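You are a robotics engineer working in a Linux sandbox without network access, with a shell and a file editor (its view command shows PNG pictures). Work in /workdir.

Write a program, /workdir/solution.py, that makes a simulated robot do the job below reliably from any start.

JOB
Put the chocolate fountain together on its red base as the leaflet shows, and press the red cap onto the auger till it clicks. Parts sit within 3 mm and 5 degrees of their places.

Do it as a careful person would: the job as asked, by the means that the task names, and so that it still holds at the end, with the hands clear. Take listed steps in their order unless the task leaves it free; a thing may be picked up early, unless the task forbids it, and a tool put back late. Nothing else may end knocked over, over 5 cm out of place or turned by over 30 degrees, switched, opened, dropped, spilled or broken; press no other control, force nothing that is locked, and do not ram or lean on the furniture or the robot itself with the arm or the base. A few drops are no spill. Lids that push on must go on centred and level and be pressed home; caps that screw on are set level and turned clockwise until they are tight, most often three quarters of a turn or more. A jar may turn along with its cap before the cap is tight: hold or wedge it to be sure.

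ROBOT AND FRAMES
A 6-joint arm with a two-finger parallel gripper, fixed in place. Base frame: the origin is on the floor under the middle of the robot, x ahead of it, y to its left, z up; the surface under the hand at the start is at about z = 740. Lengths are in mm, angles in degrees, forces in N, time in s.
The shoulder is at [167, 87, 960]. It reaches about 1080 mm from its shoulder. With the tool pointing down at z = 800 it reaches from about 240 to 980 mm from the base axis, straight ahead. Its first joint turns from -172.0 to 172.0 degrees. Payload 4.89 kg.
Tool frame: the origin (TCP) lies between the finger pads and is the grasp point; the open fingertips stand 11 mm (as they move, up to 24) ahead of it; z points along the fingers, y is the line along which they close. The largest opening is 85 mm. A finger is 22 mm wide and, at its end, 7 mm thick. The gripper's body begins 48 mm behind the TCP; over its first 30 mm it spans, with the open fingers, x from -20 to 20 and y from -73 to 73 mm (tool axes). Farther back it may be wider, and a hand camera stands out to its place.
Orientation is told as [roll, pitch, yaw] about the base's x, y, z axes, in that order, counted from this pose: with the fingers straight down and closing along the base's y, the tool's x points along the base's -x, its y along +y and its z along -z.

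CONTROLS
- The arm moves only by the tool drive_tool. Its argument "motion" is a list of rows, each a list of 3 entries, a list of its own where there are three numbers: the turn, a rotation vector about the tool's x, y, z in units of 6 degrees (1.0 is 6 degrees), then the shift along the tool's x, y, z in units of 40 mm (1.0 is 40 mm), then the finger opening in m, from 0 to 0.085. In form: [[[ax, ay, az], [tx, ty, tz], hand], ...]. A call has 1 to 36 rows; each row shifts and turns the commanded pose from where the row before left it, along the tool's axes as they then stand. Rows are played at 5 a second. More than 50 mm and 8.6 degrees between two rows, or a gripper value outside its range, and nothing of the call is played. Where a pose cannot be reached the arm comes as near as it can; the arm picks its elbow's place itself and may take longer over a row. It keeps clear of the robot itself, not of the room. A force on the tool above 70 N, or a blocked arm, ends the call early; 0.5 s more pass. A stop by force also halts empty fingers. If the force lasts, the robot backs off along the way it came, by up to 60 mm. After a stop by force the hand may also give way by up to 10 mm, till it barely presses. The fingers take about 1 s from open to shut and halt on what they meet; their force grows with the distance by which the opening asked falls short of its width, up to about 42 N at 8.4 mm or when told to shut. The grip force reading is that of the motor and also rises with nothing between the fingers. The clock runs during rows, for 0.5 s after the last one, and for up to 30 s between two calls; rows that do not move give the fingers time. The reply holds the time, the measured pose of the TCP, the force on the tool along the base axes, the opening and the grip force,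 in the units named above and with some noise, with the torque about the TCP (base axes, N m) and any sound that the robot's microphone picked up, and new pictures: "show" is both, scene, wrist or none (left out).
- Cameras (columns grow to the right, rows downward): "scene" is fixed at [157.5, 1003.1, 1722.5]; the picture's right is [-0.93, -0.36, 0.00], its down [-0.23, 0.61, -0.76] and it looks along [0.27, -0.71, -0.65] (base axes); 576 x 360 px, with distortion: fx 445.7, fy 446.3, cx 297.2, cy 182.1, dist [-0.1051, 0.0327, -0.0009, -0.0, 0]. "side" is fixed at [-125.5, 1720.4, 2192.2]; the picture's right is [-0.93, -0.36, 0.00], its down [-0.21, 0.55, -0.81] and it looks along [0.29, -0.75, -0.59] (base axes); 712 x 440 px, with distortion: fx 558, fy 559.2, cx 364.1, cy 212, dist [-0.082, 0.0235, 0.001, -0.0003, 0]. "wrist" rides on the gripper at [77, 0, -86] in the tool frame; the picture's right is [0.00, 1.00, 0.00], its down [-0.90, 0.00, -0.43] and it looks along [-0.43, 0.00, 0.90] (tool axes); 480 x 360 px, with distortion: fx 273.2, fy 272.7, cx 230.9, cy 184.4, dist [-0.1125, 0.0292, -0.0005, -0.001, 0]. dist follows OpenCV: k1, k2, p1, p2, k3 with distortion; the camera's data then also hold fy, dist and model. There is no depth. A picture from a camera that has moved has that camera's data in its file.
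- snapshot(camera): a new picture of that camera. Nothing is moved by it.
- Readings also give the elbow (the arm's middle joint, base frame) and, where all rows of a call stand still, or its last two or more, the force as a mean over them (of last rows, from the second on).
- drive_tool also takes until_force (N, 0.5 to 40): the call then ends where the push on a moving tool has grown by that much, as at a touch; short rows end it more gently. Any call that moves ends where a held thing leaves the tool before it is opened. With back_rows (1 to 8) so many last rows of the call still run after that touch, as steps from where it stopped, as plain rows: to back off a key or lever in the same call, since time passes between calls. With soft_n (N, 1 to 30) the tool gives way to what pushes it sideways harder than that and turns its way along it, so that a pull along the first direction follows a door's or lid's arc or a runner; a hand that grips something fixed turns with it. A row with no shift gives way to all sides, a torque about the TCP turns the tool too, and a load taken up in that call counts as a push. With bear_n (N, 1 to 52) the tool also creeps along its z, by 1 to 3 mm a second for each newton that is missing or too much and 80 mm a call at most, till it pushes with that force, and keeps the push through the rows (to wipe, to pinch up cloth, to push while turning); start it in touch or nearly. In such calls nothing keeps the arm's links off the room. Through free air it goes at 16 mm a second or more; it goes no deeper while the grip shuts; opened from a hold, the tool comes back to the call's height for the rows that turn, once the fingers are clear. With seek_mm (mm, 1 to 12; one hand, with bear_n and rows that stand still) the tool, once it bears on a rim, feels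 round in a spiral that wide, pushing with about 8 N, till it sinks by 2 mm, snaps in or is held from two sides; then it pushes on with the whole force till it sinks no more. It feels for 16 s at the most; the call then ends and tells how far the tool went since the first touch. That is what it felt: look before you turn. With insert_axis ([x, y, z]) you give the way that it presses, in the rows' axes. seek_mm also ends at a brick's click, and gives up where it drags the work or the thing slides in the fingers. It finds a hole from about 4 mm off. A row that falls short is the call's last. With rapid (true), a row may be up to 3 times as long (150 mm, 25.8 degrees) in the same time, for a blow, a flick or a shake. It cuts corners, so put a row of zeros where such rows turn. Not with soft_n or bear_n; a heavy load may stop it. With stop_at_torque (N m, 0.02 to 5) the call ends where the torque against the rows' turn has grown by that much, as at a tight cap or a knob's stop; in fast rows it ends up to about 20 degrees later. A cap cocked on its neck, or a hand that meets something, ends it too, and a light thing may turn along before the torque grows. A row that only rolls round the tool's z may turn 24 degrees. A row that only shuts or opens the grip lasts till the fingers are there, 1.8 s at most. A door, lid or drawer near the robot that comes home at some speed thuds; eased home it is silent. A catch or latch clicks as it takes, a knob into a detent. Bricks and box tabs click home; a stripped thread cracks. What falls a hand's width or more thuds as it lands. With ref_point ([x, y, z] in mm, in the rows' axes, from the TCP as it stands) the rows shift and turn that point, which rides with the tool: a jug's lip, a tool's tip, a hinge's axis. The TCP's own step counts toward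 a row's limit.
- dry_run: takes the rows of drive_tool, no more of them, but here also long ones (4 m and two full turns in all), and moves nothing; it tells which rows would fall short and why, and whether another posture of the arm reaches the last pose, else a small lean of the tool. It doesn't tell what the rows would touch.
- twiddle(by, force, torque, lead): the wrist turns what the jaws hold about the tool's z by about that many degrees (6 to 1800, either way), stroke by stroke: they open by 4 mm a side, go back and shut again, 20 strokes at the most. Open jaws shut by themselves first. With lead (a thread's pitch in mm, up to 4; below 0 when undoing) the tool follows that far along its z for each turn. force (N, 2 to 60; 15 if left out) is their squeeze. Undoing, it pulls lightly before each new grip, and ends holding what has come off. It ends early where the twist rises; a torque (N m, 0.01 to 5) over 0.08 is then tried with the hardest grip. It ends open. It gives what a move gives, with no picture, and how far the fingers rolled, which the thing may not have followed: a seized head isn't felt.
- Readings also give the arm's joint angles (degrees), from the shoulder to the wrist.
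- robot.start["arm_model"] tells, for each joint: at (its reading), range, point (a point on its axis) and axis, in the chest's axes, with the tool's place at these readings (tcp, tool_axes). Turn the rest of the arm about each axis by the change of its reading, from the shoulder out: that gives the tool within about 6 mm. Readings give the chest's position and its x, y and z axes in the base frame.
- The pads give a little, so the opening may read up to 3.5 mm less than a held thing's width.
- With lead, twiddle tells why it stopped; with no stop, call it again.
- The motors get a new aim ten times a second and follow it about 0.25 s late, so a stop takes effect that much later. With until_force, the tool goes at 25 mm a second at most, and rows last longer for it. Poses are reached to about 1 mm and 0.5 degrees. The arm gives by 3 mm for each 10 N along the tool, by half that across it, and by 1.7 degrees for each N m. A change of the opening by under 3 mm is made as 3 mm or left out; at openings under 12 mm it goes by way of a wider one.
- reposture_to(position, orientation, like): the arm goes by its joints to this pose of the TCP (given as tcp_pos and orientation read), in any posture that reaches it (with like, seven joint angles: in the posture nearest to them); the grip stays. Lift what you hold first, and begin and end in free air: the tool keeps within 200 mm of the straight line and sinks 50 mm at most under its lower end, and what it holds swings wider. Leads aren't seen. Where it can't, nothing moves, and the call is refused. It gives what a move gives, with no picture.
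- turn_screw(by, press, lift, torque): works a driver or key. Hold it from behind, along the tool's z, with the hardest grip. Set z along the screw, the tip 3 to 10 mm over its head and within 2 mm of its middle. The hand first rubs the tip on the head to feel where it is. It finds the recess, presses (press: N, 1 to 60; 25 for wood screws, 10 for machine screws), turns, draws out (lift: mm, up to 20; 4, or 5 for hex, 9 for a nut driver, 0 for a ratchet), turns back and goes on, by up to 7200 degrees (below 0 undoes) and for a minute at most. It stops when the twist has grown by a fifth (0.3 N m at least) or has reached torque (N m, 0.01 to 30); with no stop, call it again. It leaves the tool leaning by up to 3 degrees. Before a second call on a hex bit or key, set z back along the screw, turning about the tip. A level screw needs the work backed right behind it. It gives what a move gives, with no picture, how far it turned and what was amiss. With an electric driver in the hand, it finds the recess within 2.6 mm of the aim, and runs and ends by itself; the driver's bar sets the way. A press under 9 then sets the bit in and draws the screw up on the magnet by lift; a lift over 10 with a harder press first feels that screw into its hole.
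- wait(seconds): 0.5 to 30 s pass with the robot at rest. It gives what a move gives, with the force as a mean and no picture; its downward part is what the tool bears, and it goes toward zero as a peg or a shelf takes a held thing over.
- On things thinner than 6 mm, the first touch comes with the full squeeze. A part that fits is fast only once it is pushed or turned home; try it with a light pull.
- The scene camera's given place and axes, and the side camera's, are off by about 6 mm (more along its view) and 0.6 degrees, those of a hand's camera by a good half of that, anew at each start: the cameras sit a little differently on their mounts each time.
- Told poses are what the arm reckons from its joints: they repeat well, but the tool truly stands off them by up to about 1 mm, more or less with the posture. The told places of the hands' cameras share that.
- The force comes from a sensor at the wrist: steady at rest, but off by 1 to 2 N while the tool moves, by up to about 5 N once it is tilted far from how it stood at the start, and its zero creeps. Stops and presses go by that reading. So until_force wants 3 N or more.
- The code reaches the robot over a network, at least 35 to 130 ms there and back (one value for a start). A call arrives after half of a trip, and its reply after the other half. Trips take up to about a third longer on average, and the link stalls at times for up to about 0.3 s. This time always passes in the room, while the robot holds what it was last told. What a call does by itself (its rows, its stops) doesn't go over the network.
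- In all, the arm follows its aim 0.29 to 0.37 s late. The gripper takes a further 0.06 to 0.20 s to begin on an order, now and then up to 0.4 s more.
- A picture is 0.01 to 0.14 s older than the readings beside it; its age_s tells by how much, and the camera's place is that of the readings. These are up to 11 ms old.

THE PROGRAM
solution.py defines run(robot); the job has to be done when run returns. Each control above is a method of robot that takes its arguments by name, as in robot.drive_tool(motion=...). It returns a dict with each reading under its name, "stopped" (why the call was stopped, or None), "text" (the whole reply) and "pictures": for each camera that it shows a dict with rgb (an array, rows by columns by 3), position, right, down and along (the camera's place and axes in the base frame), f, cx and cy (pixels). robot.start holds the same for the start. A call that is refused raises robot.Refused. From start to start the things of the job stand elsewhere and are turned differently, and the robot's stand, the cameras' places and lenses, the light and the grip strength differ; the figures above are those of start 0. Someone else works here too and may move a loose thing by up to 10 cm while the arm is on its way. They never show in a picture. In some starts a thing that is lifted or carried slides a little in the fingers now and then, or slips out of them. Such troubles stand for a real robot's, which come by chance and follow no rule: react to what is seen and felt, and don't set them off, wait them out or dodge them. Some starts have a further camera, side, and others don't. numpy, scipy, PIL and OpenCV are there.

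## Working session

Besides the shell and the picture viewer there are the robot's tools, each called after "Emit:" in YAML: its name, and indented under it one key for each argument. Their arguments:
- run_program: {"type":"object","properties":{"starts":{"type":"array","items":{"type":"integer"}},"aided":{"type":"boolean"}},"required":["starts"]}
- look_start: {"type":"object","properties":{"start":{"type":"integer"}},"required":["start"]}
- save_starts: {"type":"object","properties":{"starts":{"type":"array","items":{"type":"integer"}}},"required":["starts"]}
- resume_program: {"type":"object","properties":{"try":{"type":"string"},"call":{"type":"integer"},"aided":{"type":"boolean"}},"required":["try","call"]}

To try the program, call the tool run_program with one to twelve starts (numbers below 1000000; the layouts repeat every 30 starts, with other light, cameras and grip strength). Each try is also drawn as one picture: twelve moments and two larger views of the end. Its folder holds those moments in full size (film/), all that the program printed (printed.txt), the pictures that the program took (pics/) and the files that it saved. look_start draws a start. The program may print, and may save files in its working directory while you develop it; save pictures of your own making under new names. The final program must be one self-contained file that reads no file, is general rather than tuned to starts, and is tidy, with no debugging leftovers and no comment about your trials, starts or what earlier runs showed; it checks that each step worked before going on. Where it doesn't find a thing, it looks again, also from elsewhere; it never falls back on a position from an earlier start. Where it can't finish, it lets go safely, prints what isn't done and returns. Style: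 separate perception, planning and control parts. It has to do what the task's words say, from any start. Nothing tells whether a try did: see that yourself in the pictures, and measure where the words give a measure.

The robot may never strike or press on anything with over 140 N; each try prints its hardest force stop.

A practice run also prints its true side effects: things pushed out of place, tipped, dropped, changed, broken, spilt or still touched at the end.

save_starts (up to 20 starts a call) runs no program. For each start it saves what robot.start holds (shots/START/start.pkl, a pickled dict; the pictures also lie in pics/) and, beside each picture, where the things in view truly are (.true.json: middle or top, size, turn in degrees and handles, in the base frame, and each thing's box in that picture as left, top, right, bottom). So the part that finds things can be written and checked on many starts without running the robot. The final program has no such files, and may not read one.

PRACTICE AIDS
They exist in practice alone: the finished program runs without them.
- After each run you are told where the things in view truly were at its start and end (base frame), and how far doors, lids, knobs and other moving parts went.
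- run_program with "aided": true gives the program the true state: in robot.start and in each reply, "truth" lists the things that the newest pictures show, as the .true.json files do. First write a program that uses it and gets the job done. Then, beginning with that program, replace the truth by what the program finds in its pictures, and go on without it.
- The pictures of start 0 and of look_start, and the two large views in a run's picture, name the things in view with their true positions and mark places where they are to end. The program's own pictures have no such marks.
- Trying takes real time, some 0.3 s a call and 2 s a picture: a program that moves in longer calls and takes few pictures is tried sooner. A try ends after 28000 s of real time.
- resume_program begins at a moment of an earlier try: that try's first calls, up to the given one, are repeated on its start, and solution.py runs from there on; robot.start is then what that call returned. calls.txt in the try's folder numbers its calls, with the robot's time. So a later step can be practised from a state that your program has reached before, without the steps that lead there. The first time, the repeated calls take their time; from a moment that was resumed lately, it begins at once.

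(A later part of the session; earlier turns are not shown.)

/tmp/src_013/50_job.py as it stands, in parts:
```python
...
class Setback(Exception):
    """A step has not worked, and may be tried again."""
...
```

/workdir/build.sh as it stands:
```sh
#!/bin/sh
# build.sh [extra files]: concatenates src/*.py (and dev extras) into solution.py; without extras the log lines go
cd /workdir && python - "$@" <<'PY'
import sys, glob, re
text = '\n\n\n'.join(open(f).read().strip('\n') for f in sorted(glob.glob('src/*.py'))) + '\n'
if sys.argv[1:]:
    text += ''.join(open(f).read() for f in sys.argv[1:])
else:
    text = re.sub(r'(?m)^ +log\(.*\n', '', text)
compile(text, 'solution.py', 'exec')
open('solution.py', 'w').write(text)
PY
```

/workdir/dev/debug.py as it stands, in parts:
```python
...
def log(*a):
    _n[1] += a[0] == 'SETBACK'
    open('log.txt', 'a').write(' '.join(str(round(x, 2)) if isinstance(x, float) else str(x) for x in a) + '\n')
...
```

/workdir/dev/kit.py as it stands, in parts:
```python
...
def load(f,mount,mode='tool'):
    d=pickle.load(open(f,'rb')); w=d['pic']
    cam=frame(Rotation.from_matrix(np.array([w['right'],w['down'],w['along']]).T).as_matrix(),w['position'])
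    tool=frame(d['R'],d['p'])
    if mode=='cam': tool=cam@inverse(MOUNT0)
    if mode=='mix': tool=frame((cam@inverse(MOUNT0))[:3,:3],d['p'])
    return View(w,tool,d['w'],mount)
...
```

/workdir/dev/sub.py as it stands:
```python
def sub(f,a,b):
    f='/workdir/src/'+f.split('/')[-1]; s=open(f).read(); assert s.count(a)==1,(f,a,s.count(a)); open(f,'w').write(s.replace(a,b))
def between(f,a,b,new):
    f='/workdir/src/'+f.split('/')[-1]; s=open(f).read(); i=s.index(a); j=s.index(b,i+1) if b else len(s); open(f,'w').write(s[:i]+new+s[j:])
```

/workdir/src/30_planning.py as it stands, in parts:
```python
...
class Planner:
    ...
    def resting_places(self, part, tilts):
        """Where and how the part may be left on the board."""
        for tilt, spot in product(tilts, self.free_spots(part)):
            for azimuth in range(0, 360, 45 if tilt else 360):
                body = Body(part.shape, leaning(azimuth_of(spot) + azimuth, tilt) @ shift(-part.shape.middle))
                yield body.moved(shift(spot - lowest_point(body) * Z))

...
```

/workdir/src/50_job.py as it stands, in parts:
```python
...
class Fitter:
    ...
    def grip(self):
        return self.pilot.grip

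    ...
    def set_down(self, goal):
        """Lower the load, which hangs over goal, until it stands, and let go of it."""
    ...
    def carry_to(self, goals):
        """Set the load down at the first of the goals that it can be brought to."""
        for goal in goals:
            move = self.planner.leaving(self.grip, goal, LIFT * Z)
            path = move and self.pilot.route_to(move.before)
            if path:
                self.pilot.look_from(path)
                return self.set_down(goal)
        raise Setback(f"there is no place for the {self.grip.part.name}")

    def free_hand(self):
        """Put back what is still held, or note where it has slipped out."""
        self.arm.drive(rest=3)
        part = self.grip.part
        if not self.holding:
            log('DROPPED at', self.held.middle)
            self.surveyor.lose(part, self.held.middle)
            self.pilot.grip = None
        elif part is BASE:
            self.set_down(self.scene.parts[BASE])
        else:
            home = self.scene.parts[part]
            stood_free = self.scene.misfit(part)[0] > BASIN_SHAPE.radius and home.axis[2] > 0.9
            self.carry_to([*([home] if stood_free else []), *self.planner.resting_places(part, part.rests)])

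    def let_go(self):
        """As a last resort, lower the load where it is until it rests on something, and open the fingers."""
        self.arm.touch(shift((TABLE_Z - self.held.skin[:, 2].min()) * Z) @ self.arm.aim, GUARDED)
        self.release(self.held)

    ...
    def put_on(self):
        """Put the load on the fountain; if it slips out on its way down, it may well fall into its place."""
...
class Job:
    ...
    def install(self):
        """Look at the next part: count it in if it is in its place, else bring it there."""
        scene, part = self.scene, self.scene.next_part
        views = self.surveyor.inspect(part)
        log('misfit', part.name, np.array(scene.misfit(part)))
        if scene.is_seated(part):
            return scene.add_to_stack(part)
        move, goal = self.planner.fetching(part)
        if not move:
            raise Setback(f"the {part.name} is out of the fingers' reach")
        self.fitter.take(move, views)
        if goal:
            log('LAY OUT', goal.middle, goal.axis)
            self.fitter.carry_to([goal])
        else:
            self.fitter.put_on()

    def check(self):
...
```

```bash
cd /workdir && python - <<'E'
exec(open('/workdir/dev/sub.py').read())
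sub('50_job.py','''        """Set the load down at the first of the goals that it can be brought to."""
''','''        """Set the load down at the first of the goals that it can be brought to; tells whether there is one."""
''')
sub('50_job.py','''                return self.set_down(goal)
        raise Setback(f"there is no place for the {self.grip.part.name}")
''','''                self.set_down(goal)
                return True
        return False
''')
sub('50_job.py','''            self.carry_to([*([home] if stood_free else []), *self.planner.resting_places(part, part.rests)])
''','''            if not self.carry_to([*([home] if stood_free else []), *self.planner.resting_places(part, part.rests)]):
                self.let_go()
''')
sub('50_job.py','''        if goal:
            log('LAY OUT', goal.middle, goal.axis)
            self.fitter.carry_to([goal])
        else:
            self.fitter.put_on()
''','''        log('LAY OUT' if goal else 'DIRECT', goal and (goal.middle, goal.axis))
        if not goal:
            self.fitter.put_on()
        elif not self.fitter.carry_to([goal]):
            raise Setback(f"there is no place for the {part.name}")
''')
E
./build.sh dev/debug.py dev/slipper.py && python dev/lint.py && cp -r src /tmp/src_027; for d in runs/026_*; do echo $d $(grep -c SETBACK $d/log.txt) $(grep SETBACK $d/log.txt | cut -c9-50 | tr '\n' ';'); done
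```

```text
missing attrs set()
unused set()
long lines [2003, 2009, 2031, 2050]
runs/026_start510 9 provoked ;there is no place for the auger ;there is no place for the auger ;there is no place for the auger ;there is no place for the auger ;there is no place for the auger ;there is no place for the auger ;there is no place for the auger ;there is no place for the auger ;
runs/026_start511 4 the basin did not come up ;provoked ;the small tier has moved ;provoked ;
runs/026_start513 4 provoked ;the fingers did not close on the large tie;provoked ;the crown is not where it was ;
runs/026_start516 5 the tower did not come up ;the arm was stopped on its way ;provoked ;the arm was stopped on its way ;provoked ;
runs/026_start517 3 provoked ;provoked ;the crown is not where it was ;
runs/026_start518 4 provoked ;there is no clear way for the arm ;the tower is not where it was ;provoked ;
runs/026_start519 4 the arm was stopped on its way ;the tower did not come up ;provoked ;provoked ;
```

Emit:
run_program:
  starts: [540,570,512,514,515,546]
  aided: true

```text
start 540: the program ran to its end; ended at 720 s after 201 calls; force stops 0; side effects: none; picture: runs/027_start540/film.png
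truly, at the start (base frame, mm): fountain base middle [510.0, 83.0, 793.0], turned 91.0 degrees; fountain basin middle [502.0, 381.0, 767.0], turned 37.0 degrees; auger middle [704.0, 183.0, 825.0], turned -92.0 degrees; fountain tower middle [668.0, 241.0, 820.0], turned -96.0 degrees; large tier middle [554.0, -309.0, 764.0], turned -13.0 degrees; middle tier middle [539.0, -74.0, 764.0], turned 101.0 degrees; small tier middle [737.0, -321.0, 760.0], turned -131.0 degrees; fountain crown middle [735.0, 80.0, 760.0], turned 97.0 degrees; auger cap middle [729.0, -89.0, 760.0], turned -10.0 degrees
truly, at the end (base frame, mm): fountain base middle [510.0, 83.0, 793.0], turned 91.0 degrees; fountain basin middle [511.0, 83.0, 829.0], turned -9.0 degrees; auger middle [510.0, 83.0, 895.0], turned -71.0 degrees; fountain tower middle [511.0, 83.0, 886.0], turned -117.0 degrees; large tier middle [510.0, 84.0, 872.0], turned 12.0 degrees; middle tier middle [511.0, 84.0, 900.0], turned 133.0 degrees; small tier middle [511.0, 83.0, 927.0], turned -96.0 degrees; fountain crown middle [511.0, 83.0, 960.0], turned 91.0 degrees; auger cap middle [510.0, 83.0, 974.0], turned 109.0 degrees
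The fountain is put together, and its cap has clicked home.

start 570: the program ran to its end; ended at 591 s after 169 calls; force stops 0; side effects: none; picture: runs/027_start570/film.png
truly, at the start (base frame, mm): fountain base middle [510.0, 83.0, 793.0], turned 91.0 degrees; fountain basin middle [502.0, 381.0, 767.0], turned 37.0 degrees; auger middle [704.0, 183.0, 825.0], turned -92.0 degrees; fountain tower middle [668.0, 241.0, 820.0], turned -96.0 degrees; large tier middle [554.0, -309.0, 764.0], turned -13.0 degrees; middle tier middle [539.0, -74.0, 764.0], turned 101.0 degrees; small tier middle [737.0, -321.0, 760.0], turned -131.0 degrees; fountain crown middle [735.0, 80.0, 760.0], turned 97.0 degrees; auger cap middle [729.0, -89.0, 760.0], turned -10.0 degrees; dark draining board middle [605.0, 62.0, 754.0], turned -92.0 degrees
truly, at the end (base frame, mm): fountain base middle [510.0, 83.0, 793.0], turned 91.0 degrees; fountain basin middle [511.0, 83.0, 829.0], turned 6.0 degrees; auger middle [510.0, 83.0, 895.0], turned -59.0 degrees; fountain tower middle [511.0, 83.0, 886.0], turned -112.0 degrees; large tier middle [512.0, 83.0, 872.0], turned 30.0 degrees; middle tier middle [511.0, 83.0, 900.0], turned 131.0 degrees; small tier middle [511.0, 83.0, 927.0], turned -91.0 degrees; fountain crown middle [511.0, 83.0, 960.0], turned 129.0 degrees; auger cap middle [510.0, 83.0, 974.0], turned -176.0 degrees
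The fountain is put together, and its cap has clicked home.

start 512: the program ran to its end; ended at 735 s after 192 calls; force stops 0; side effects: none; picture: runs/027_start512/film.png
truly, at the start (base frame, mm): fountain base middle [681.0, 62.0, 793.0], turned -91.0 degrees; fountain basin middle [664.0, 349.0, 767.0], turned -118.0 degrees; auger middle [802.0, 135.0, 825.0], turned -92.0 degrees; fountain tower middle [813.0, 53.0, 820.0], turned -69.0 degrees; large tier middle [627.0, -314.0, 764.0], turned 39.0 degrees; middle tier middle [579.0, -129.0, 764.0], turned 63.0 degrees; small tier middle [836.0, -305.0, 763.0], turned 106.0 degrees; fountain crown middle [759.0, -127.0, 760.0], turned 85.0 degrees; auger cap middle [893.0, -128.0, 751.0], turned 156.0 degrees
truly, at the end (base frame, mm): fountain base middle [681.0, 62.0, 793.0], turned -91.0 degrees; fountain basin middle [681.0, 62.0, 829.0], turned -140.0 degrees; auger middle [681.0, 62.0, 895.0], turned -110.0 degrees; fountain tower middle [681.0, 62.0, 886.0], turned -96.0 degrees; large tier middle [681.0, 62.0, 872.0], turned 76.0 degrees; middle tier middle [681.0, 62.0, 900.0], turned 75.0 degrees; small tier middle [680.0, 63.0, 927.0], turned 133.0 degrees; fountain crown middle [681.0, 63.0, 960.0], turned 85.0 degrees; auger cap middle [681.0, 62.0, 974.0], turned 66.0 degrees
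The fountain is put together, and its cap has clicked home.

start 514: the program ran to its end; ended at 638 s after 179 calls; force stops 0; side effects: none; picture: runs/027_start514/film.png
truly, at the start (base frame, mm): fountain base middle [570.0, 131.0, 793.0], turned 78.0 degrees; fountain basin middle [592.0, 495.0, 767.0], turned -174.0 degrees; auger middle [742.0, 294.0, 825.0], turned -89.0 degrees; fountain tower middle [846.0, 226.0, 808.0], turned 14.0 degrees; large tier middle [551.0, -198.0, 762.0], turned -142.0 degrees; middle tier middle [571.0, -21.0, 764.0], turned -11.0 degrees; small tier middle [737.0, -158.0, 764.0], turned 47.0 degrees; fountain crown middle [756.0, -44.0, 760.0], turned -150.0 degrees; auger cap middle [745.0, 152.0, 760.0], turned 164.0 degrees; dark draining board middle [650.0, 166.0, 754.0], turned -89.0 degrees
truly, at the end (base frame, mm): fountain base middle [570.0, 131.0, 793.0], turned 78.0 degrees; fountain basin middle [570.0, 132.0, 829.0], turned 141.0 degrees; auger middle [571.0, 131.0, 895.0], turned -97.0 degrees; fountain tower middle [570.0, 132.0, 886.0], turned 18.0 degrees; large tier middle [570.0, 133.0, 872.0], turned -44.0 degrees; middle tier middle [569.0, 133.0, 900.0], turned 31.0 degrees; small tier middle [569.0, 133.0, 927.0], turned 71.0 degrees; fountain crown middle [570.0, 133.0, 960.0], turned 175.0 degrees; auger cap middle [571.0, 131.0, 974.0], turned -53.0 degrees
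The fountain is put together, and its cap has clicked home.

start 515: the program ran to its end; ended at 596 s after 165 calls; force stops 0; side effects: none; picture: runs/027_start515/film.png
truly, at the start (base frame, mm): fountain base middle [713.0, 273.0, 793.0], turned -33.0 degrees; fountain basin middle [624.0, 486.0, 767.0], turned 86.0 degrees; auger middle [839.0, 340.0, 825.0], turned -91.0 degrees; fountain tower middle [840.0, 420.0, 820.0], turned -91.0 degrees; large tier middle [683.0, -175.0, 763.0], turned -56.0 degrees; middle tier middle [689.0, 101.0, 764.0], turned 103.0 degrees; small tier middle [641.0, -22.0, 764.0], turned 118.0 degrees; fountain crown middle [862.0, 188.0, 760.0], turned -51.0 degrees; auger cap middle [851.0, 272.0, 760.0], turned -127.0 degrees
truly, at the end (base frame, mm): fountain base middle [713.0, 273.0, 793.0], turned -33.0 degrees; fountain basin middle [713.0, 272.0, 829.0], turned 60.0 degrees; auger middle [713.0, 273.0, 895.0], turned -135.0 degrees; fountain tower middle [714.0, 273.0, 886.0], turned -98.0 degrees; large tier middle [714.0, 274.0, 872.0], turned -23.0 degrees; middle tier middle [714.0, 273.0, 900.0], turned 84.0 degrees; small tier middle [714.0, 273.0, 927.0], turned 146.0 degrees; fountain crown middle [714.0, 273.0, 960.0], turned -55.0 degrees; auger cap middle [713.0, 273.0, 974.0], turned 176.0 degrees
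The fountain is put together, and its cap has clicked home.

start 546: the program ran to its end; ended at 620 s after 187 calls; force stops 0; side effects: none; picture: runs/027_start546/film.png
truly, at the start (base frame, mm): fountain base middle [596.0, 296.0, 793.0], turned 136.0 degrees; fountain basin middle [649.0, 542.0, 767.0], turned -59.0 degrees; auger middle [792.0, 313.0, 825.0], turned -88.0 degrees; fountain tower middle [782.0, 384.0, 820.0], turned -34.0 degrees; large tier middle [593.0, -160.0, 763.0], turned 11.0 degrees; middle tier middle [616.0, 12.0, 764.0], turned -53.0 degrees; small tier middle [769.0, -155.0, 764.0], turned -68.0 degrees; fountain crown middle [792.0, 209.0, 760.0], turned 1.0 degrees; auger cap middle [752.0, -5.0, 760.0], turned 134.0 degrees; dark draining board middle [701.0, 185.0, 754.0], turned -88.0 degrees
truly, at the end (base frame, mm): fountain base middle [596.0, 296.0, 793.0], turned 136.0 degrees; fountain basin middle [597.0, 296.0, 829.0], turned -77.0 degrees; auger middle [596.0, 296.0, 895.0], turned -145.0 degrees; fountain tower middle [597.0, 297.0, 886.0], turned -39.0 degrees; large tier middle [597.0, 296.0, 872.0], turned 30.0 degrees; middle tier middle [597.0, 297.0, 900.0], turned -28.0 degrees; small tier middle [597.0, 296.0, 927.0], turned -149.0 degrees; fountain crown middle [596.0, 297.0, 960.0], turned 1.0 degrees; auger cap middle [596.0, 296.0, 974.0], turned 30.0 degrees
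The fountain is put together, and its cap has clicked home.
```

```bash
cd /workdir; cat > dev/t_final.py <<'E'
import glob,pickle,numpy as np,sys
N=['fountain basin','auger','fountain tower','large tier','middle tier','small tier','fountain crown','auger cap']
A=[]
for d in sorted(glob.glob('/workdir/runs/'+(sys.argv[1] if sys.argv[1:] else '02[0-7]')+'_start*')):
    if 'put together' not in open(d+'/printed.txt').read(): continue
    T={}
    for f in sorted(glob.glob(d+'/p[0-9]*.pkl'))[-4:]:
        for t in pickle.load(open(f,'rb')).get('truth') or (): T[t['name']]=t
    if not all(n in T for n in N+['fountain base']): print(d,'missing',[n for n in N+['fountain base'] if n not in T]); continue
    b=np.array(T['fountain base']['centre'])
    r=[np.hypot(*(np.array(T[n]['centre'])-b)[:2]) for n in N]; A.append(r)
    if max(r)>2.1 or max(T[n]['tilt'] for n in N)>1: print(d[-12:],np.round(r,1),[T[n]['tilt'] for n in N])
A=np.array(A); print(len(A),A.mean(0).round(2),A.max(0).round(1),(A>2.1).sum(0))
print(T['small tier'])
E
python dev/t_final.py
```

```text
020_start399 [1.  1.  1.  2.2 1.  1.  2.  1. ] [0, 0, 0, 0, 0, 0, 0, 0]
022_start431 [ 5. 14. 13. 12. 15. 19. 23. 26.] [7, 8, 7, 7, 7, 7, 7, 8]
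022_start432 [0.  0.  1.  2.2 1.  2.  2.2 0. ] [0, 0, 0, 0, 0, 0, 0, 0]
022_start435 [ 4. 12. 11. 10. 13. 15. 18. 20.] [6, 6, 6, 6, 6, 6, 6, 6]
023_start436 [ 5. 14. 13. 11. 15. 17. 22. 26.] [7, 8, 7, 7, 7, 7, 7, 8]
023_start437 [ 5. 15. 13. 12. 16. 19. 24. 27.] [7, 9, 7, 7, 7, 7, 7, 9]
023_start446 [ 3.   7.   7.1  6.   7.1  9.1 11.  12. ] [3, 3, 3, 3, 3, 3, 3, 3]
023_start464 [ 6.  15.  14.  12.  16.  20.  23.1 27.1] [7, 9, 7, 7, 7, 7, 7, 9]
025_start456 [0.  0.  1.4 2.  1.  1.  2.2 0. ] [0, 0, 0, 0, 0, 0, 0, 0]
025_start463 [1.4 1.4 2.2 2.2 1.4 1.4 1.  1.4] [0, 0, 0, 0, 0, 0, 0, 0]
025_start480 [1.  0.  1.  1.  2.2 1.  0.  0. ] [0, 0, 0, 0, 0, 0, 0, 0]
026_start513 [0.  0.  1.4 2.2 1.4 1.  1.  0. ] [0, 0, 0, 0, 0, 0, 0, 0]
026_start516 [1.4 0.  1.4 2.2 1.4 1.  1.4 0. ] [0, 0, 0, 0, 0, 0, 0, 0]
027_start514 [1.  1.  1.  2.  2.2 2.2 2.  1. ] [0, 0, 0, 0, 0, 0, 0, 0]
64 [1.12 1.53 1.91 1.9  2.17 2.3  2.74 2.48] [ 6.  15.  14.  12.  16.  20.  24.  27.1] [ 6  6  7 11  8  7  8  6]
{'name': 'small tier', 'centre': [511.0, 83.0, 927.0], 'size': [76.0, 76.0, 30.0], 'yaw': -91.0, 'tilt': 0, 'foot_top_z': [912.0, 942.0]}
```

```bash
cd /workdir && cat dev/faker.py; ./build.sh && python dev/lint.py; awk 'length>120' solution.py; wc solution.py; grep -n -i -E "log\(|truth|pickle|open\(|start [0-9]|trial|debug|TODO" solution.py; cat src/00_geometry.py
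```

```text
# dev only: spoil the belief about the stack, as if it had been moved
_step = Job.next_step
def _fake_step(self):
    scene = self.scene
    if self.surveyed and not hasattr(self, 'plan'):
        k = int(sum(scene.parts[BASE].middle[:2]) // 10)
        self.plan = [BASIN, LARGE_TIER, AUGER, CROWN][k % 4]
        if not scene.is_upright and self.plan is not BASIN:
            self.nudges = 3
        log('PLAN', self.plan.name, scene.is_upright)
    if self.surveyed and scene.next_part is self.plan and not self.in_doubt:
        self.plan = 0
        base = scene.parts[BASE]
        k = base.middle[0] * 37
        new = aligned(base.pose, axis_of(leaning(k, 7.5)) if scene.is_upright else Z, origin_of(base.pose) + 62 * heading(k * 3) + 4 * Z)
        motion = new @ inverse(base.pose)
        log('FAKE', base.middle, base.axis, '->', base.moved(motion).middle, axis_of(new))
        scene.parts.update(zip(scene.built, [b.moved(motion) for b in scene.stack]))
    return _step(self)
Job.next_step = _fake_step
missing attrs set()
unused set()
long lines []
  1972  11981 100233 solution.py
"""Assemble the chocolate fountain on its red base and press the cap onto the auger.

The file has five parts: geometry and models, perception, planning, control and the job.
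Lengths are in mm, angles in degrees, forces in N.  A pose is a 4 x 4 matrix; a part's pose
has its origin in the middle of the part's underside and its z along the part's axis.
"""
from collections import Counter
from contextlib import suppress
from copy import copy
from dataclasses import dataclass, replace
from functools import cache, cached_property
from itertools import product

import cv2
import numpy as np
from scipy.spatial.transform import Rotation

# ======================================================================================
# Geometry
# ======================================================================================

X, Y, Z = np.eye(3)


def unit(v):
    return v / np.maximum(np.linalg.norm(v, axis=-1, keepdims=True), 1e-12)


def frame(axes=np.eye(3), origin=(0, 0, 0)):
    pose = np.eye(4)
    pose[:3, :3], pose[:3, 3] = axes, origin
    return pose


def shift(offset):
    return frame(origin=offset)


def turn(rotation_vector, about=(0, 0, 0)):
    """The rotation by a rotation vector (degrees) about a point."""
    axes = Rotation.from_rotvec(rotation_vector, degrees=True).as_matrix()
    return frame(axes, about - axes @ about)


def inverse(pose):
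    return frame(pose[:3, :3].T, -pose[:3, :3].T @ pose[:3, 3])


def mapped(pose, points):
    return points @ pose[:3, :3].T + pose[:3, 3]


def origin_of(pose):
    return pose[:3, 3]


def axis_of(pose):
    return pose[:3, 2]


def rotation_of(pose):
    return Rotation.from_matrix(pose[:3, :3]).as_rotvec(degrees=True)


def angle_between(a, b):
    return np.degrees(np.arctan2(np.linalg.norm(np.cross(a, b)), a @ b))


def heading(azimuth):
    return np.array([np.cos(np.radians(azimuth)), np.sin(np.radians(azimuth)), 0.0])


def azimuth_of(v):
    return np.degrees(np.arctan2(v[1], v[0]))


def leaning(azimuth, tilt):
    """The rotation that tips the z axis by tilt towards azimuth."""
    return turn(tilt * heading(azimuth + 90))


def aligned(pose, axis, origin=(0, 0, 0)):
    """The pose, turned the least so that its z lies along axis, and put at origin."""
    swing = unit(np.cross(axis_of(pose), axis)) * angle_between(axis_of(pose), axis)
    return frame((turn(swing) @ pose)[:3, :3], origin)


def tippings(step, most=180.0):
    """Rotations that tip the z axis every way by up to most, about step apart."""
    counts = {tilt: round(360 * np.sin(np.radians(tilt)) / step) or 1 for tilt in np.arange(0, most + 0.1, step)}
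    return np.array([leaning(360 * k / count, tilt) for tilt, count in counts.items() for k in range(count)])


def lattice(reach, step):
    """Offsets on a regular grid that spans -reach to reach along each axis."""
    counts = np.round(np.asarray(reach) / step).astype(int)
    return np.stack(np.meshgrid(*(np.arange(-n, n + 1) * step for n in counts)), -1).reshape(-1, 3)
```

```bash
cd /workdir && cp solution.py /tmp/solution_028.py; md5sum solution.py
```

```text
a04cc5daee4d4328f9ad14d4e9370884  solution.py
```

Emit:
run_program:
  starts: [600,603,606,609,612,615,618,621,624,627]

```text
start 600: the program ran to its end; ended at 405 s after 126 calls; force stops 0; side effects: none; picture: runs/028_start600/film.png
truly, at the start (base frame, mm): fountain base middle [510.0, 83.0, 793.0], turned 91.0 degrees; fountain basin middle [502.0, 381.0, 767.0], turned 37.0 degrees; auger middle [704.0, 183.0, 825.0], turned -92.0 degrees; fountain tower middle [668.0, 241.0, 820.0], turned -96.0 degrees; large tier middle [554.0, -309.0, 764.0], turned -13.0 degrees; middle tier middle [539.0, -74.0, 764.0], turned 101.0 degrees; small tier middle [737.0, -321.0, 760.0], turned -131.0 degrees; fountain crown middle [735.0, 80.0, 760.0], turned 97.0 degrees; auger cap middle [729.0, -89.0, 760.0], turned -10.0 degrees; dark draining board middle [605.0, 62.0, 754.0], turned -92.0 degrees; fountain leaflet middle [897.0, -12.0, 873.0], turned -92.0 degrees
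truly, at the end (base frame, mm): fountain base middle [510.0, 83.0, 793.0], turned 91.0 degrees; fountain basin middle [511.0, 84.0, 829.0], turned 9.0 degrees; auger middle [510.0, 83.0, 895.0], turned -70.0 degrees; fountain tower middle [512.0, 84.0, 886.0], turned -117.0 degrees; large tier middle [512.0, 84.0, 872.0], turned 29.0 degrees; middle tier middle [512.0, 83.0, 900.0], turned 147.0 degrees; small tier middle [512.0, 83.0, 927.0], turned -96.0 degrees; fountain crown middle [511.0, 84.0, 960.0], turned 99.0 degrees; auger cap middle [510.0, 83.0, 974.0], turned 172.0 degrees
The fountain is put together, and its cap has clicked home.

start 603: the program ran to its end; ended at 445 s after 139 calls; force stops 0; side effects: none; picture: runs/028_start603/film.png
truly, at the start (base frame, mm): fountain base middle [555.0, 145.0, 789.0], turned 94.0 degrees; fountain basin middle [768.0, 484.0, 767.0], turned -84.0 degrees; auger middle [800.0, 275.0, 825.0], turned -90.0 degrees; fountain tower middle [711.0, 289.0, 820.0], turned -47.0 degrees; large tier middle [619.0, -176.0, 764.0], turned 100.0 degrees; middle tier middle [684.0, -35.0, 764.0], turned 176.0 degrees; small tier middle [558.0, -4.0, 763.0], turned 90.0 degrees; fountain crown middle [813.0, 78.0, 760.0], turned 57.0 degrees; auger cap middle [834.0, 364.0, 760.0], turned -145.0 degrees; dark draining board middle [705.0, 150.0, 754.0], turned -90.0 degrees
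truly, at the end (base frame, mm): fountain base middle [599.0, 142.0, 792.0], turned 94.0 degrees; fountain basin middle [599.0, 142.0, 828.0], turned -115.0 degrees; auger middle [599.0, 143.0, 894.0], turned -100.0 degrees; fountain tower middle [599.0, 142.0, 885.0], turned -54.0 degrees; large tier middle [599.0, 142.0, 871.0], turned 136.0 degrees; middle tier middle [598.0, 142.0, 899.0], turned -173.0 degrees; small tier middle [599.0, 142.0, 926.0], turned 63.0 degrees; fountain crown middle [599.0, 142.0, 959.0], turned 52.0 degrees; auger cap middle [599.0, 143.0, 974.0], turned -48.0 degrees
The fountain is put together, and its cap has clicked home.

start 606: the program ran to its end; ended at 467 s after 141 calls; force stops 0; side effects: none; picture: runs/028_start606/film.png
truly, at the start (base frame, mm): fountain base middle [596.0, 296.0, 793.0], turned 136.0 degrees; fountain basin middle [649.0, 542.0, 767.0], turned -59.0 degrees; auger middle [792.0, 313.0, 825.0], turned -88.0 degrees; fountain tower middle [782.0, 384.0, 820.0], turned -34.0 degrees; large tier middle [593.0, -160.0, 763.0], turned 11.0 degrees; middle tier middle [616.0, 12.0, 764.0], turned -53.0 degrees; small tier middle [769.0, -155.0, 764.0], turned -68.0 degrees; fountain crown middle [792.0, 209.0, 760.0], turned 1.0 degrees; auger cap middle [752.0, -5.0, 760.0], turned 134.0 degrees
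truly, at the end (base frame, mm): fountain base middle [596.0, 296.0, 793.0], turned 136.0 degrees; fountain basin middle [597.0, 296.0, 829.0], turned -80.0 degrees; auger middle [596.0, 296.0, 895.0], turned -149.0 degrees; fountain tower middle [597.0, 296.0, 886.0], turned -41.0 degrees; large tier middle [597.0, 296.0, 872.0], turned 47.0 degrees; middle tier middle [596.0, 296.0, 900.0], turned -38.0 degrees; small tier middle [597.0, 296.0, 927.0], turned -28.0 degrees; fountain crown middle [596.0, 296.0, 960.0], turned -8.0 degrees; auger cap middle [596.0, 296.0, 974.0], turned -20.0 degrees
The fountain is put together, and its cap has clicked home.

start 609: the program ran to its end; ended at 498 s after 159 calls; force stops 0; side effects: none; picture: runs/028_start609/film.png
truly, at the start (base frame, mm): fountain base middle [594.0, 216.0, 793.0], turned -58.0 degrees; fountain basin middle [619.0, 555.0, 767.0], turned 138.0 degrees; auger middle [823.0, 343.0, 825.0], turned -90.0 degrees; fountain tower middle [743.0, 347.0, 820.0], turned 17.0 degrees; large tier middle [640.0, -136.0, 764.0], turned 179.0 degrees; middle tier middle [622.0, 39.0, 764.0], turned -54.0 degrees; small tier middle [781.0, -75.0, 764.0], turned 19.0 degrees; fountain crown middle [751.0, 46.0, 760.0], turned 95.0 degrees; auger cap middle [858.0, 150.0, 760.0], turned 164.0 degrees
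truly, at the end (base frame, mm): fountain base middle [633.0, 216.0, 792.0], turned -58.0 degrees; fountain basin middle [632.0, 216.0, 828.0], turned 105.0 degrees; auger middle [632.0, 216.0, 894.0], turned -92.0 degrees; fountain tower middle [633.0, 216.0, 885.0], turned 1.0 degrees; large tier middle [632.0, 216.0, 871.0], turned -149.0 degrees; middle tier middle [633.0, 216.0, 899.0], turned -29.0 degrees; small tier middle [633.0, 216.0, 926.0], turned 42.0 degrees; fountain crown middle [633.0, 216.0, 959.0], turned 107.0 degrees; auger cap middle [632.0, 216.0, 974.0], turned -179.0 degrees
The fountain is put together, and its cap has clicked home.

start 612: the program ran to its end; ended at 433 s after 135 calls; force stops 0; side effects: none; picture: runs/028_start612/film.png
truly, at the start (base frame, mm): fountain base middle [520.0, 200.0, 793.0], turned 136.0 degrees; fountain basin middle [570.0, 461.0, 767.0], turned 76.0 degrees; auger middle [751.0, 327.0, 825.0], turned -90.0 degrees; fountain tower middle [787.0, 419.0, 820.0], turned -32.0 degrees; large tier middle [537.0, -105.0, 764.0], turned 93.0 degrees; middle tier middle [586.0, 47.0, 764.0], turned -90.0 degrees; small tier middle [743.0, -145.0, 764.0], turned 38.0 degrees; fountain crown middle [731.0, 2.0, 760.0], turned -90.0 degrees; auger cap middle [712.0, 325.0, 760.0], turned -175.0 degrees; dark draining board middle [656.0, 202.0, 754.0], turned -90.0 degrees
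truly, at the end (base frame, mm): fountain base middle [560.0, 200.0, 792.0], turned 136.0 degrees; fountain basin middle [560.0, 200.0, 828.0], turned 43.0 degrees; auger middle [560.0, 200.0, 894.0], turned -110.0 degrees; fountain tower middle [559.0, 200.0, 885.0], turned -51.0 degrees; large tier middle [559.0, 200.0, 871.0], turned 126.0 degrees; middle tier middle [560.0, 200.0, 899.0], turned -52.0 degrees; small tier middle [559.0, 200.0, 926.0], turned 78.0 degrees; fountain crown middle [559.0, 201.0, 959.0], turned -76.0 degrees; auger cap middle [560.0, 200.0, 974.0], turned 165.0 degrees
The fountain is put together, and its cap has clicked home.

start 615: the program ran to its end; ended at 456 s after 142 calls; force stops 0; side effects: none; picture: runs/028_start615/film.png
truly, at the start (base frame, mm): fountain base middle [617.0, 170.0, 791.0], turned -5.0 degrees; fountain basin middle [611.0, 459.0, 767.0], turned 58.0 degrees; auger middle [840.0, 322.0, 825.0], turned -87.0 degrees; fountain tower middle [801.0, 146.0, 820.0], turned -72.0 degrees; large tier middle [680.0, -144.0, 764.0], turned 95.0 degrees; middle tier middle [661.0, 24.0, 764.0], turned 103.0 degrees; small tier middle [872.0, -187.0, 763.0], turned -58.0 degrees; fountain crown middle [864.0, 33.0, 760.0], turned -44.0 degrees; auger cap middle [761.0, 359.0, 760.0], turned -104.0 degrees
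truly, at the end (base frame, mm): fountain base middle [658.0, 179.0, 792.0], turned -5.0 degrees; fountain basin middle [657.0, 179.0, 828.0], turned 34.0 degrees; auger middle [658.0, 179.0, 894.0], turned -85.0 degrees; fountain tower middle [657.0, 179.0, 885.0], turned -75.0 degrees; large tier middle [656.0, 180.0, 871.0], turned 101.0 degrees; middle tier middle [657.0, 179.0, 899.0], turned 154.0 degrees; small tier middle [657.0, 180.0, 926.0], turned -33.0 degrees; fountain crown middle [657.0, 179.0, 959.0], turned -30.0 degrees; auger cap middle [658.0, 179.0, 974.0], turned -99.0 degrees
The fountain is put together, and its cap has clicked home.

start 618: the program ran to its end; ended at 411 s after 124 calls; force stops 0; side effects: none; picture: runs/028_start618/film.png
truly, at the start (base frame, mm): fountain base middle [779.0, 218.0, 793.0], turned 71.0 degrees; fountain basin middle [723.0, 460.0, 767.0], turned 72.0 degrees; auger middle [902.0, 243.0, 825.0], turned -90.0 degrees; fountain tower middle [902.0, 323.0, 820.0], turned -90.0 degrees; large tier middle [697.0, -231.0, 763.0], turned 70.0 degrees; middle tier middle [747.0, -33.0, 764.0], turned 14.0 degrees; small tier middle [934.0, -261.0, 761.0], turned -15.0 degrees; fountain crown middle [943.0, -25.0, 760.0], turned -18.0 degrees; auger cap middle [865.0, 107.0, 760.0], turned 81.0 degrees
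truly, at the end (base frame, mm): fountain base middle [779.0, 218.0, 793.0], turned 71.0 degrees; fountain basin middle [779.0, 218.0, 829.0], turned 44.0 degrees; auger middle [779.0, 218.0, 895.0], turned -88.0 degrees; fountain tower middle [779.0, 218.0, 886.0], turned -79.0 degrees; large tier middle [779.0, 218.0, 872.0], turned 108.0 degrees; middle tier middle [778.0, 218.0, 900.0], turned 36.0 degrees; small tier middle [779.0, 218.0, 927.0], turned 20.0 degrees; fountain crown middle [779.0, 217.0, 960.0], turned -12.0 degrees; auger cap middle [779.0, 218.0, 974.0], turned 167.0 degrees
The fountain is put together, and its cap has clicked home.

start 621: the program ran to its end; ended at 563 s after 167 calls; force stops 0; side effects: none; picture: runs/028_start621/film.png
truly, at the start (base frame, mm): fountain base middle [525.0, 261.0, 793.0], turned 113.0 degrees; fountain basin middle [565.0, 548.0, 767.0], turned -117.0 degrees; auger middle [693.0, 323.0, 825.0], turned -90.0 degrees; fountain tower middle [711.0, 197.0, 820.0], turned 117.0 degrees; large tier middle [487.0, -104.0, 764.0], turned 147.0 degrees; middle tier middle [565.0, 53.0, 764.0], turned -85.0 degrees; small tier middle [722.0, -85.0, 764.0], turned -108.0 degrees; fountain crown middle [732.0, 101.0, 760.0], turned -90.0 degrees; auger cap middle [736.0, 319.0, 760.0], turned -31.0 degrees; dark draining board middle [597.0, 198.0, 754.0], turned -90.0 degrees
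truly, at the end (base frame, mm): fountain base middle [525.0, 261.0, 793.0], turned 113.0 degrees; fountain basin middle [526.0, 262.0, 829.0], turned -137.0 degrees; auger middle [526.0, 261.0, 895.0], turned -100.0 degrees; fountain tower middle [526.0, 261.0, 886.0], turned 133.0 degrees; large tier middle [526.0, 261.0, 872.0], turned -155.0 degrees; middle tier middle [527.0, 262.0, 900.0], turned -67.0 degrees; small tier middle [526.0, 262.0, 927.0], turned -81.0 degrees; fountain crown middle [526.0, 262.0, 960.0], turned -75.0 degrees; auger cap middle [526.0, 261.0, 974.0], turned -50.0 degrees
The fountain is put together, and its cap has clicked home.

start 624: the program ran to its end; ended at 423 s after 132 calls; force stops 0; side effects: none; picture: runs/028_start624/film.png
truly, at the start (base frame, mm): fountain base middle [566.0, 85.0, 793.0], turned -87.0 degrees; fountain basin middle [468.0, 275.0, 767.0], turned 69.0 degrees; auger middle [699.0, 217.0, 825.0], turned -87.0 degrees; fountain tower middle [721.0, 64.0, 820.0], turned -89.0 degrees; large tier middle [538.0, -261.0, 764.0], turned 151.0 degrees; middle tier middle [497.0, -69.0, 764.0], turned 82.0 degrees; small tier middle [725.0, -280.0, 764.0], turned -22.0 degrees; fountain crown middle [636.0, -24.0, 760.0], turned 12.0 degrees; auger cap middle [662.0, 137.0, 760.0], turned -140.0 degrees; dark draining board middle [611.0, 88.0, 754.0], turned -87.0 degrees; fountain leaflet middle [892.0, 84.0, 873.0], turned -91.0 degrees
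truly, at the end (base frame, mm): fountain base middle [566.0, 85.0, 793.0], turned -87.0 degrees; fountain basin middle [566.0, 86.0, 829.0], turned 55.0 degrees; auger middle [566.0, 86.0, 895.0], turned -106.0 degrees; fountain tower middle [566.0, 86.0, 886.0], turned -76.0 degrees; large tier middle [566.0, 86.0, 872.0], turned -166.0 degrees; middle tier middle [565.0, 86.0, 900.0], turned 130.0 degrees; small tier middle [566.0, 86.0, 927.0], turned 14.0 degrees; fountain crown middle [566.0, 86.0, 960.0], turned 40.0 degrees; auger cap middle [566.0, 86.0, 974.0], turned -155.0 degrees
The fountain is put together, and its cap has clicked home.

start 627: the program ran to its end; ended at 479 s after 147 calls; force stops 0; side effects: none; picture: runs/028_start627/film.png
truly, at the start (base frame, mm): fountain base middle [572.0, 249.0, 793.0], turned -87.0 degrees; fountain basin middle [634.0, 563.0, 767.0], turned 17.0 degrees; auger middle [706.0, 381.0, 825.0], turned -87.0 degrees; fountain tower middle [600.0, 369.0, 820.0], turned 27.0 degrees; large tier middle [537.0, -96.0, 764.0], turned -146.0 degrees; middle tier middle [518.0, 101.0, 764.0], turned 28.0 degrees; small tier middle [751.0, -77.0, 764.0], turned -99.0 degrees; fountain crown middle [736.0, 213.0, 760.0], turned -33.0 degrees; auger cap middle [708.0, 292.0, 760.0], turned 129.0 degrees
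truly, at the end (base frame, mm): fountain base middle [572.0, 249.0, 793.0], turned -87.0 degrees; fountain basin middle [572.0, 248.0, 829.0], turned -3.0 degrees; auger middle [572.0, 249.0, 895.0], turned -97.0 degrees; fountain tower middle [572.0, 248.0, 886.0], turned -7.0 degrees; large tier middle [572.0, 248.0, 872.0], turned -83.0 degrees; middle tier middle [572.0, 248.0, 900.0], turned 102.0 degrees; small tier middle [572.0, 248.0, 927.0], turned -61.0 degrees; fountain crown middle [571.0, 248.0, 960.0], turned -47.0 degrees; auger cap middle [572.0, 249.0, 974.0], turned -166.0 degrees
The fountain is put together, and its cap has clicked home.
```

View /workdir/runs/028_start621/film.png

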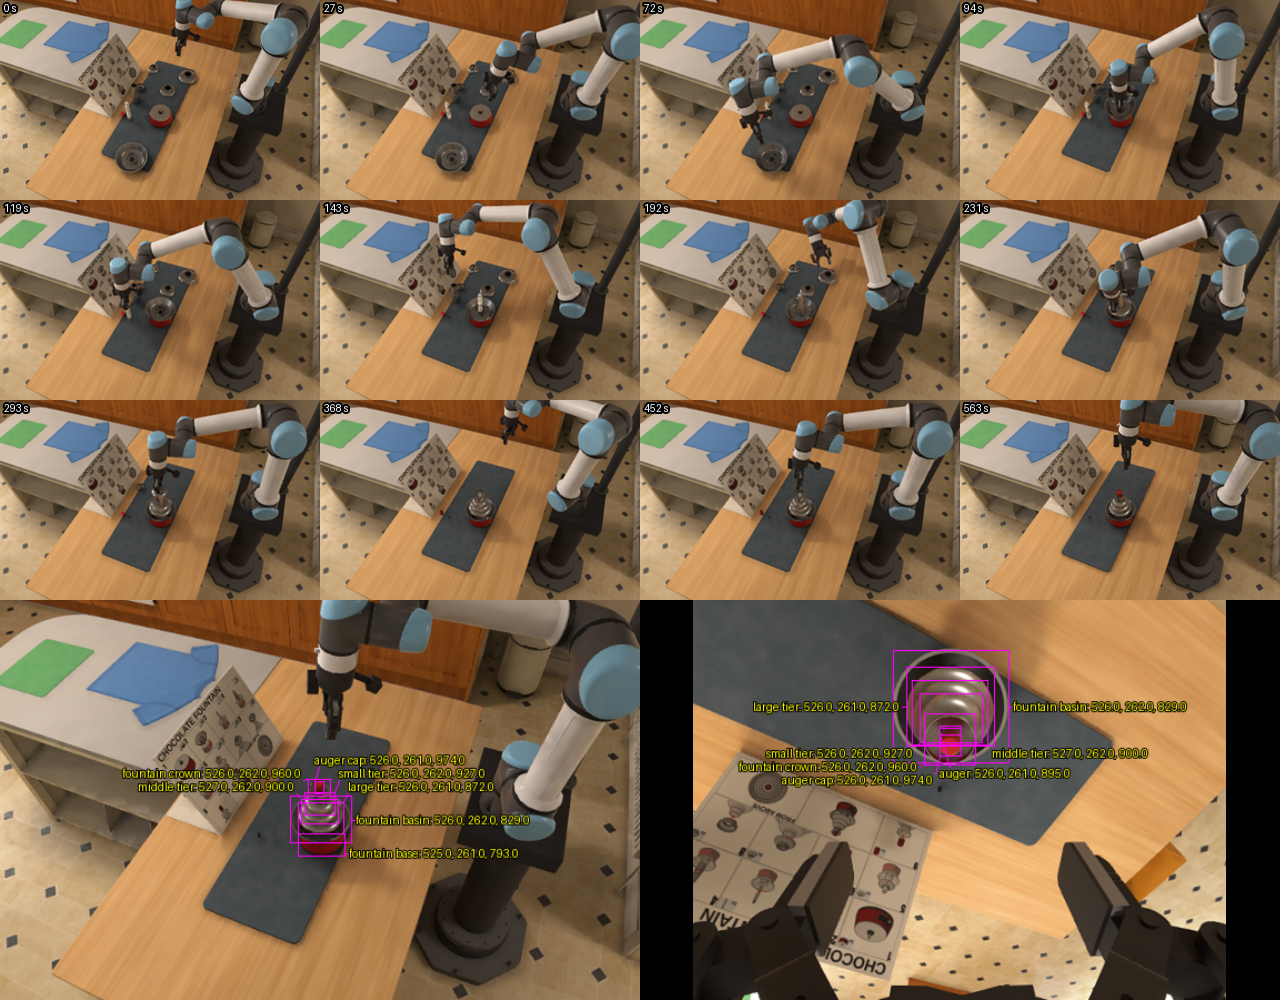

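```bash
cd /workdir; cp solution.py dev/solution_028.py; ls runs/028_start621 runs/028_start621/film; ls runs/028_start621/pics | head; head -5 runs/028_start621/calls.txt; for d in runs/028_*; do echo $d $(wc -l < $d/calls.txt) $(ls $d/pics | grep -c png) "$(cut -d' ' -f4- $d/calls.txt | sort | uniq -c | tr '\n' ';' | cut -c1-400)"; done
```

```text
runs/028_start621:
calls.txt
film
film.png
pics
printed.txt
solution.py

runs/028_start621/film:
00_0s.png
01_27s.png
02_72s.png
03_94s.png
04_119s.png
05_143s.png
06_192s.png
07_231s.png
08_293s.png
09_368s.png
10_452s.png
11_563s.png
000_scene.json
000_scene.png
000_side.json
000_side.png
000_wrist.json
000_wrist.png
001_wrist.json
001_wrist.png
002_wrist.json
002_wrist.png
1 2.5 s drive_tool
2 5.1 s drive_tool
3 8.2 s drive_tool
4 11.2 s drive_tool
5 13.7 s drive_tool
runs/028_start600 126 70     126 drive_tool;
runs/028_start603 139 76     139 drive_tool;
runs/028_start606 141 83     141 drive_tool;
runs/028_start609 159 92     159 drive_tool;
runs/028_start612 135 75     135 drive_tool;
runs/028_start615 142 78     142 drive_tool;
runs/028_start618 124 70     124 drive_tool;
runs/028_start621 167 100     167 drive_tool;
runs/028_start624 132 74     132 drive_tool;
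runs/028_start627 147 83     147 drive_tool;
```

```bash
cd /workdir && for d in runs/01[6-9]_* runs/02[0-7]_*; do n=$(grep -c '^LEVEL' $d/log.txt); [ "$n" -gt 1 ] && { echo $d $n; grep -E '^(calibrated|LEVEL|SETBACK|DROPPED|inspect base)' $d/log.txt | cut -c1-130 | head -12; }; done; sed -n '/^def lattice/,$p' src/00_geometry.py | head -3; head -12 src/50_job.py; tail -12 src/40_control.py
```

```text
def lattice(reach, step):
    """Offsets on a regular grid that spans -reach to reach along each axis."""
    counts = np.round(np.asarray(reach) / step).astype(int)


class Pilot:
    """Takes the hand, and what it holds, about by clear ways."""

    def __init__(self, arm, scene, planner):
        self.arm, self.scene, self.planner, self.grip = arm, scene, planner, None

    @property
    def obstacles(self):
        return self.scene.things(self.grip.part) if self.grip else self.scene.things()

        self.drive(rest=4, bear_n=9, seek_mm=4, insert_axis=(way @ self.aim[:3, :3]).tolist())
        self.drive([shift(-6 * way) @ self.aim], GUARDED)

    def set_fingers(self, opening):
        self.opening = min(opening, FULL_OPENING)
        self.drive(rest=3)

    def look(self, path=()):
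        """Follow the path and take a picture at its end; None if the arm was stopped."""
        if self.drive(path, rest=3, show="wrist"):
            return View(self.reading["pictures"]["wrist"], self.tool, self.width, self.mount)
        return None
```

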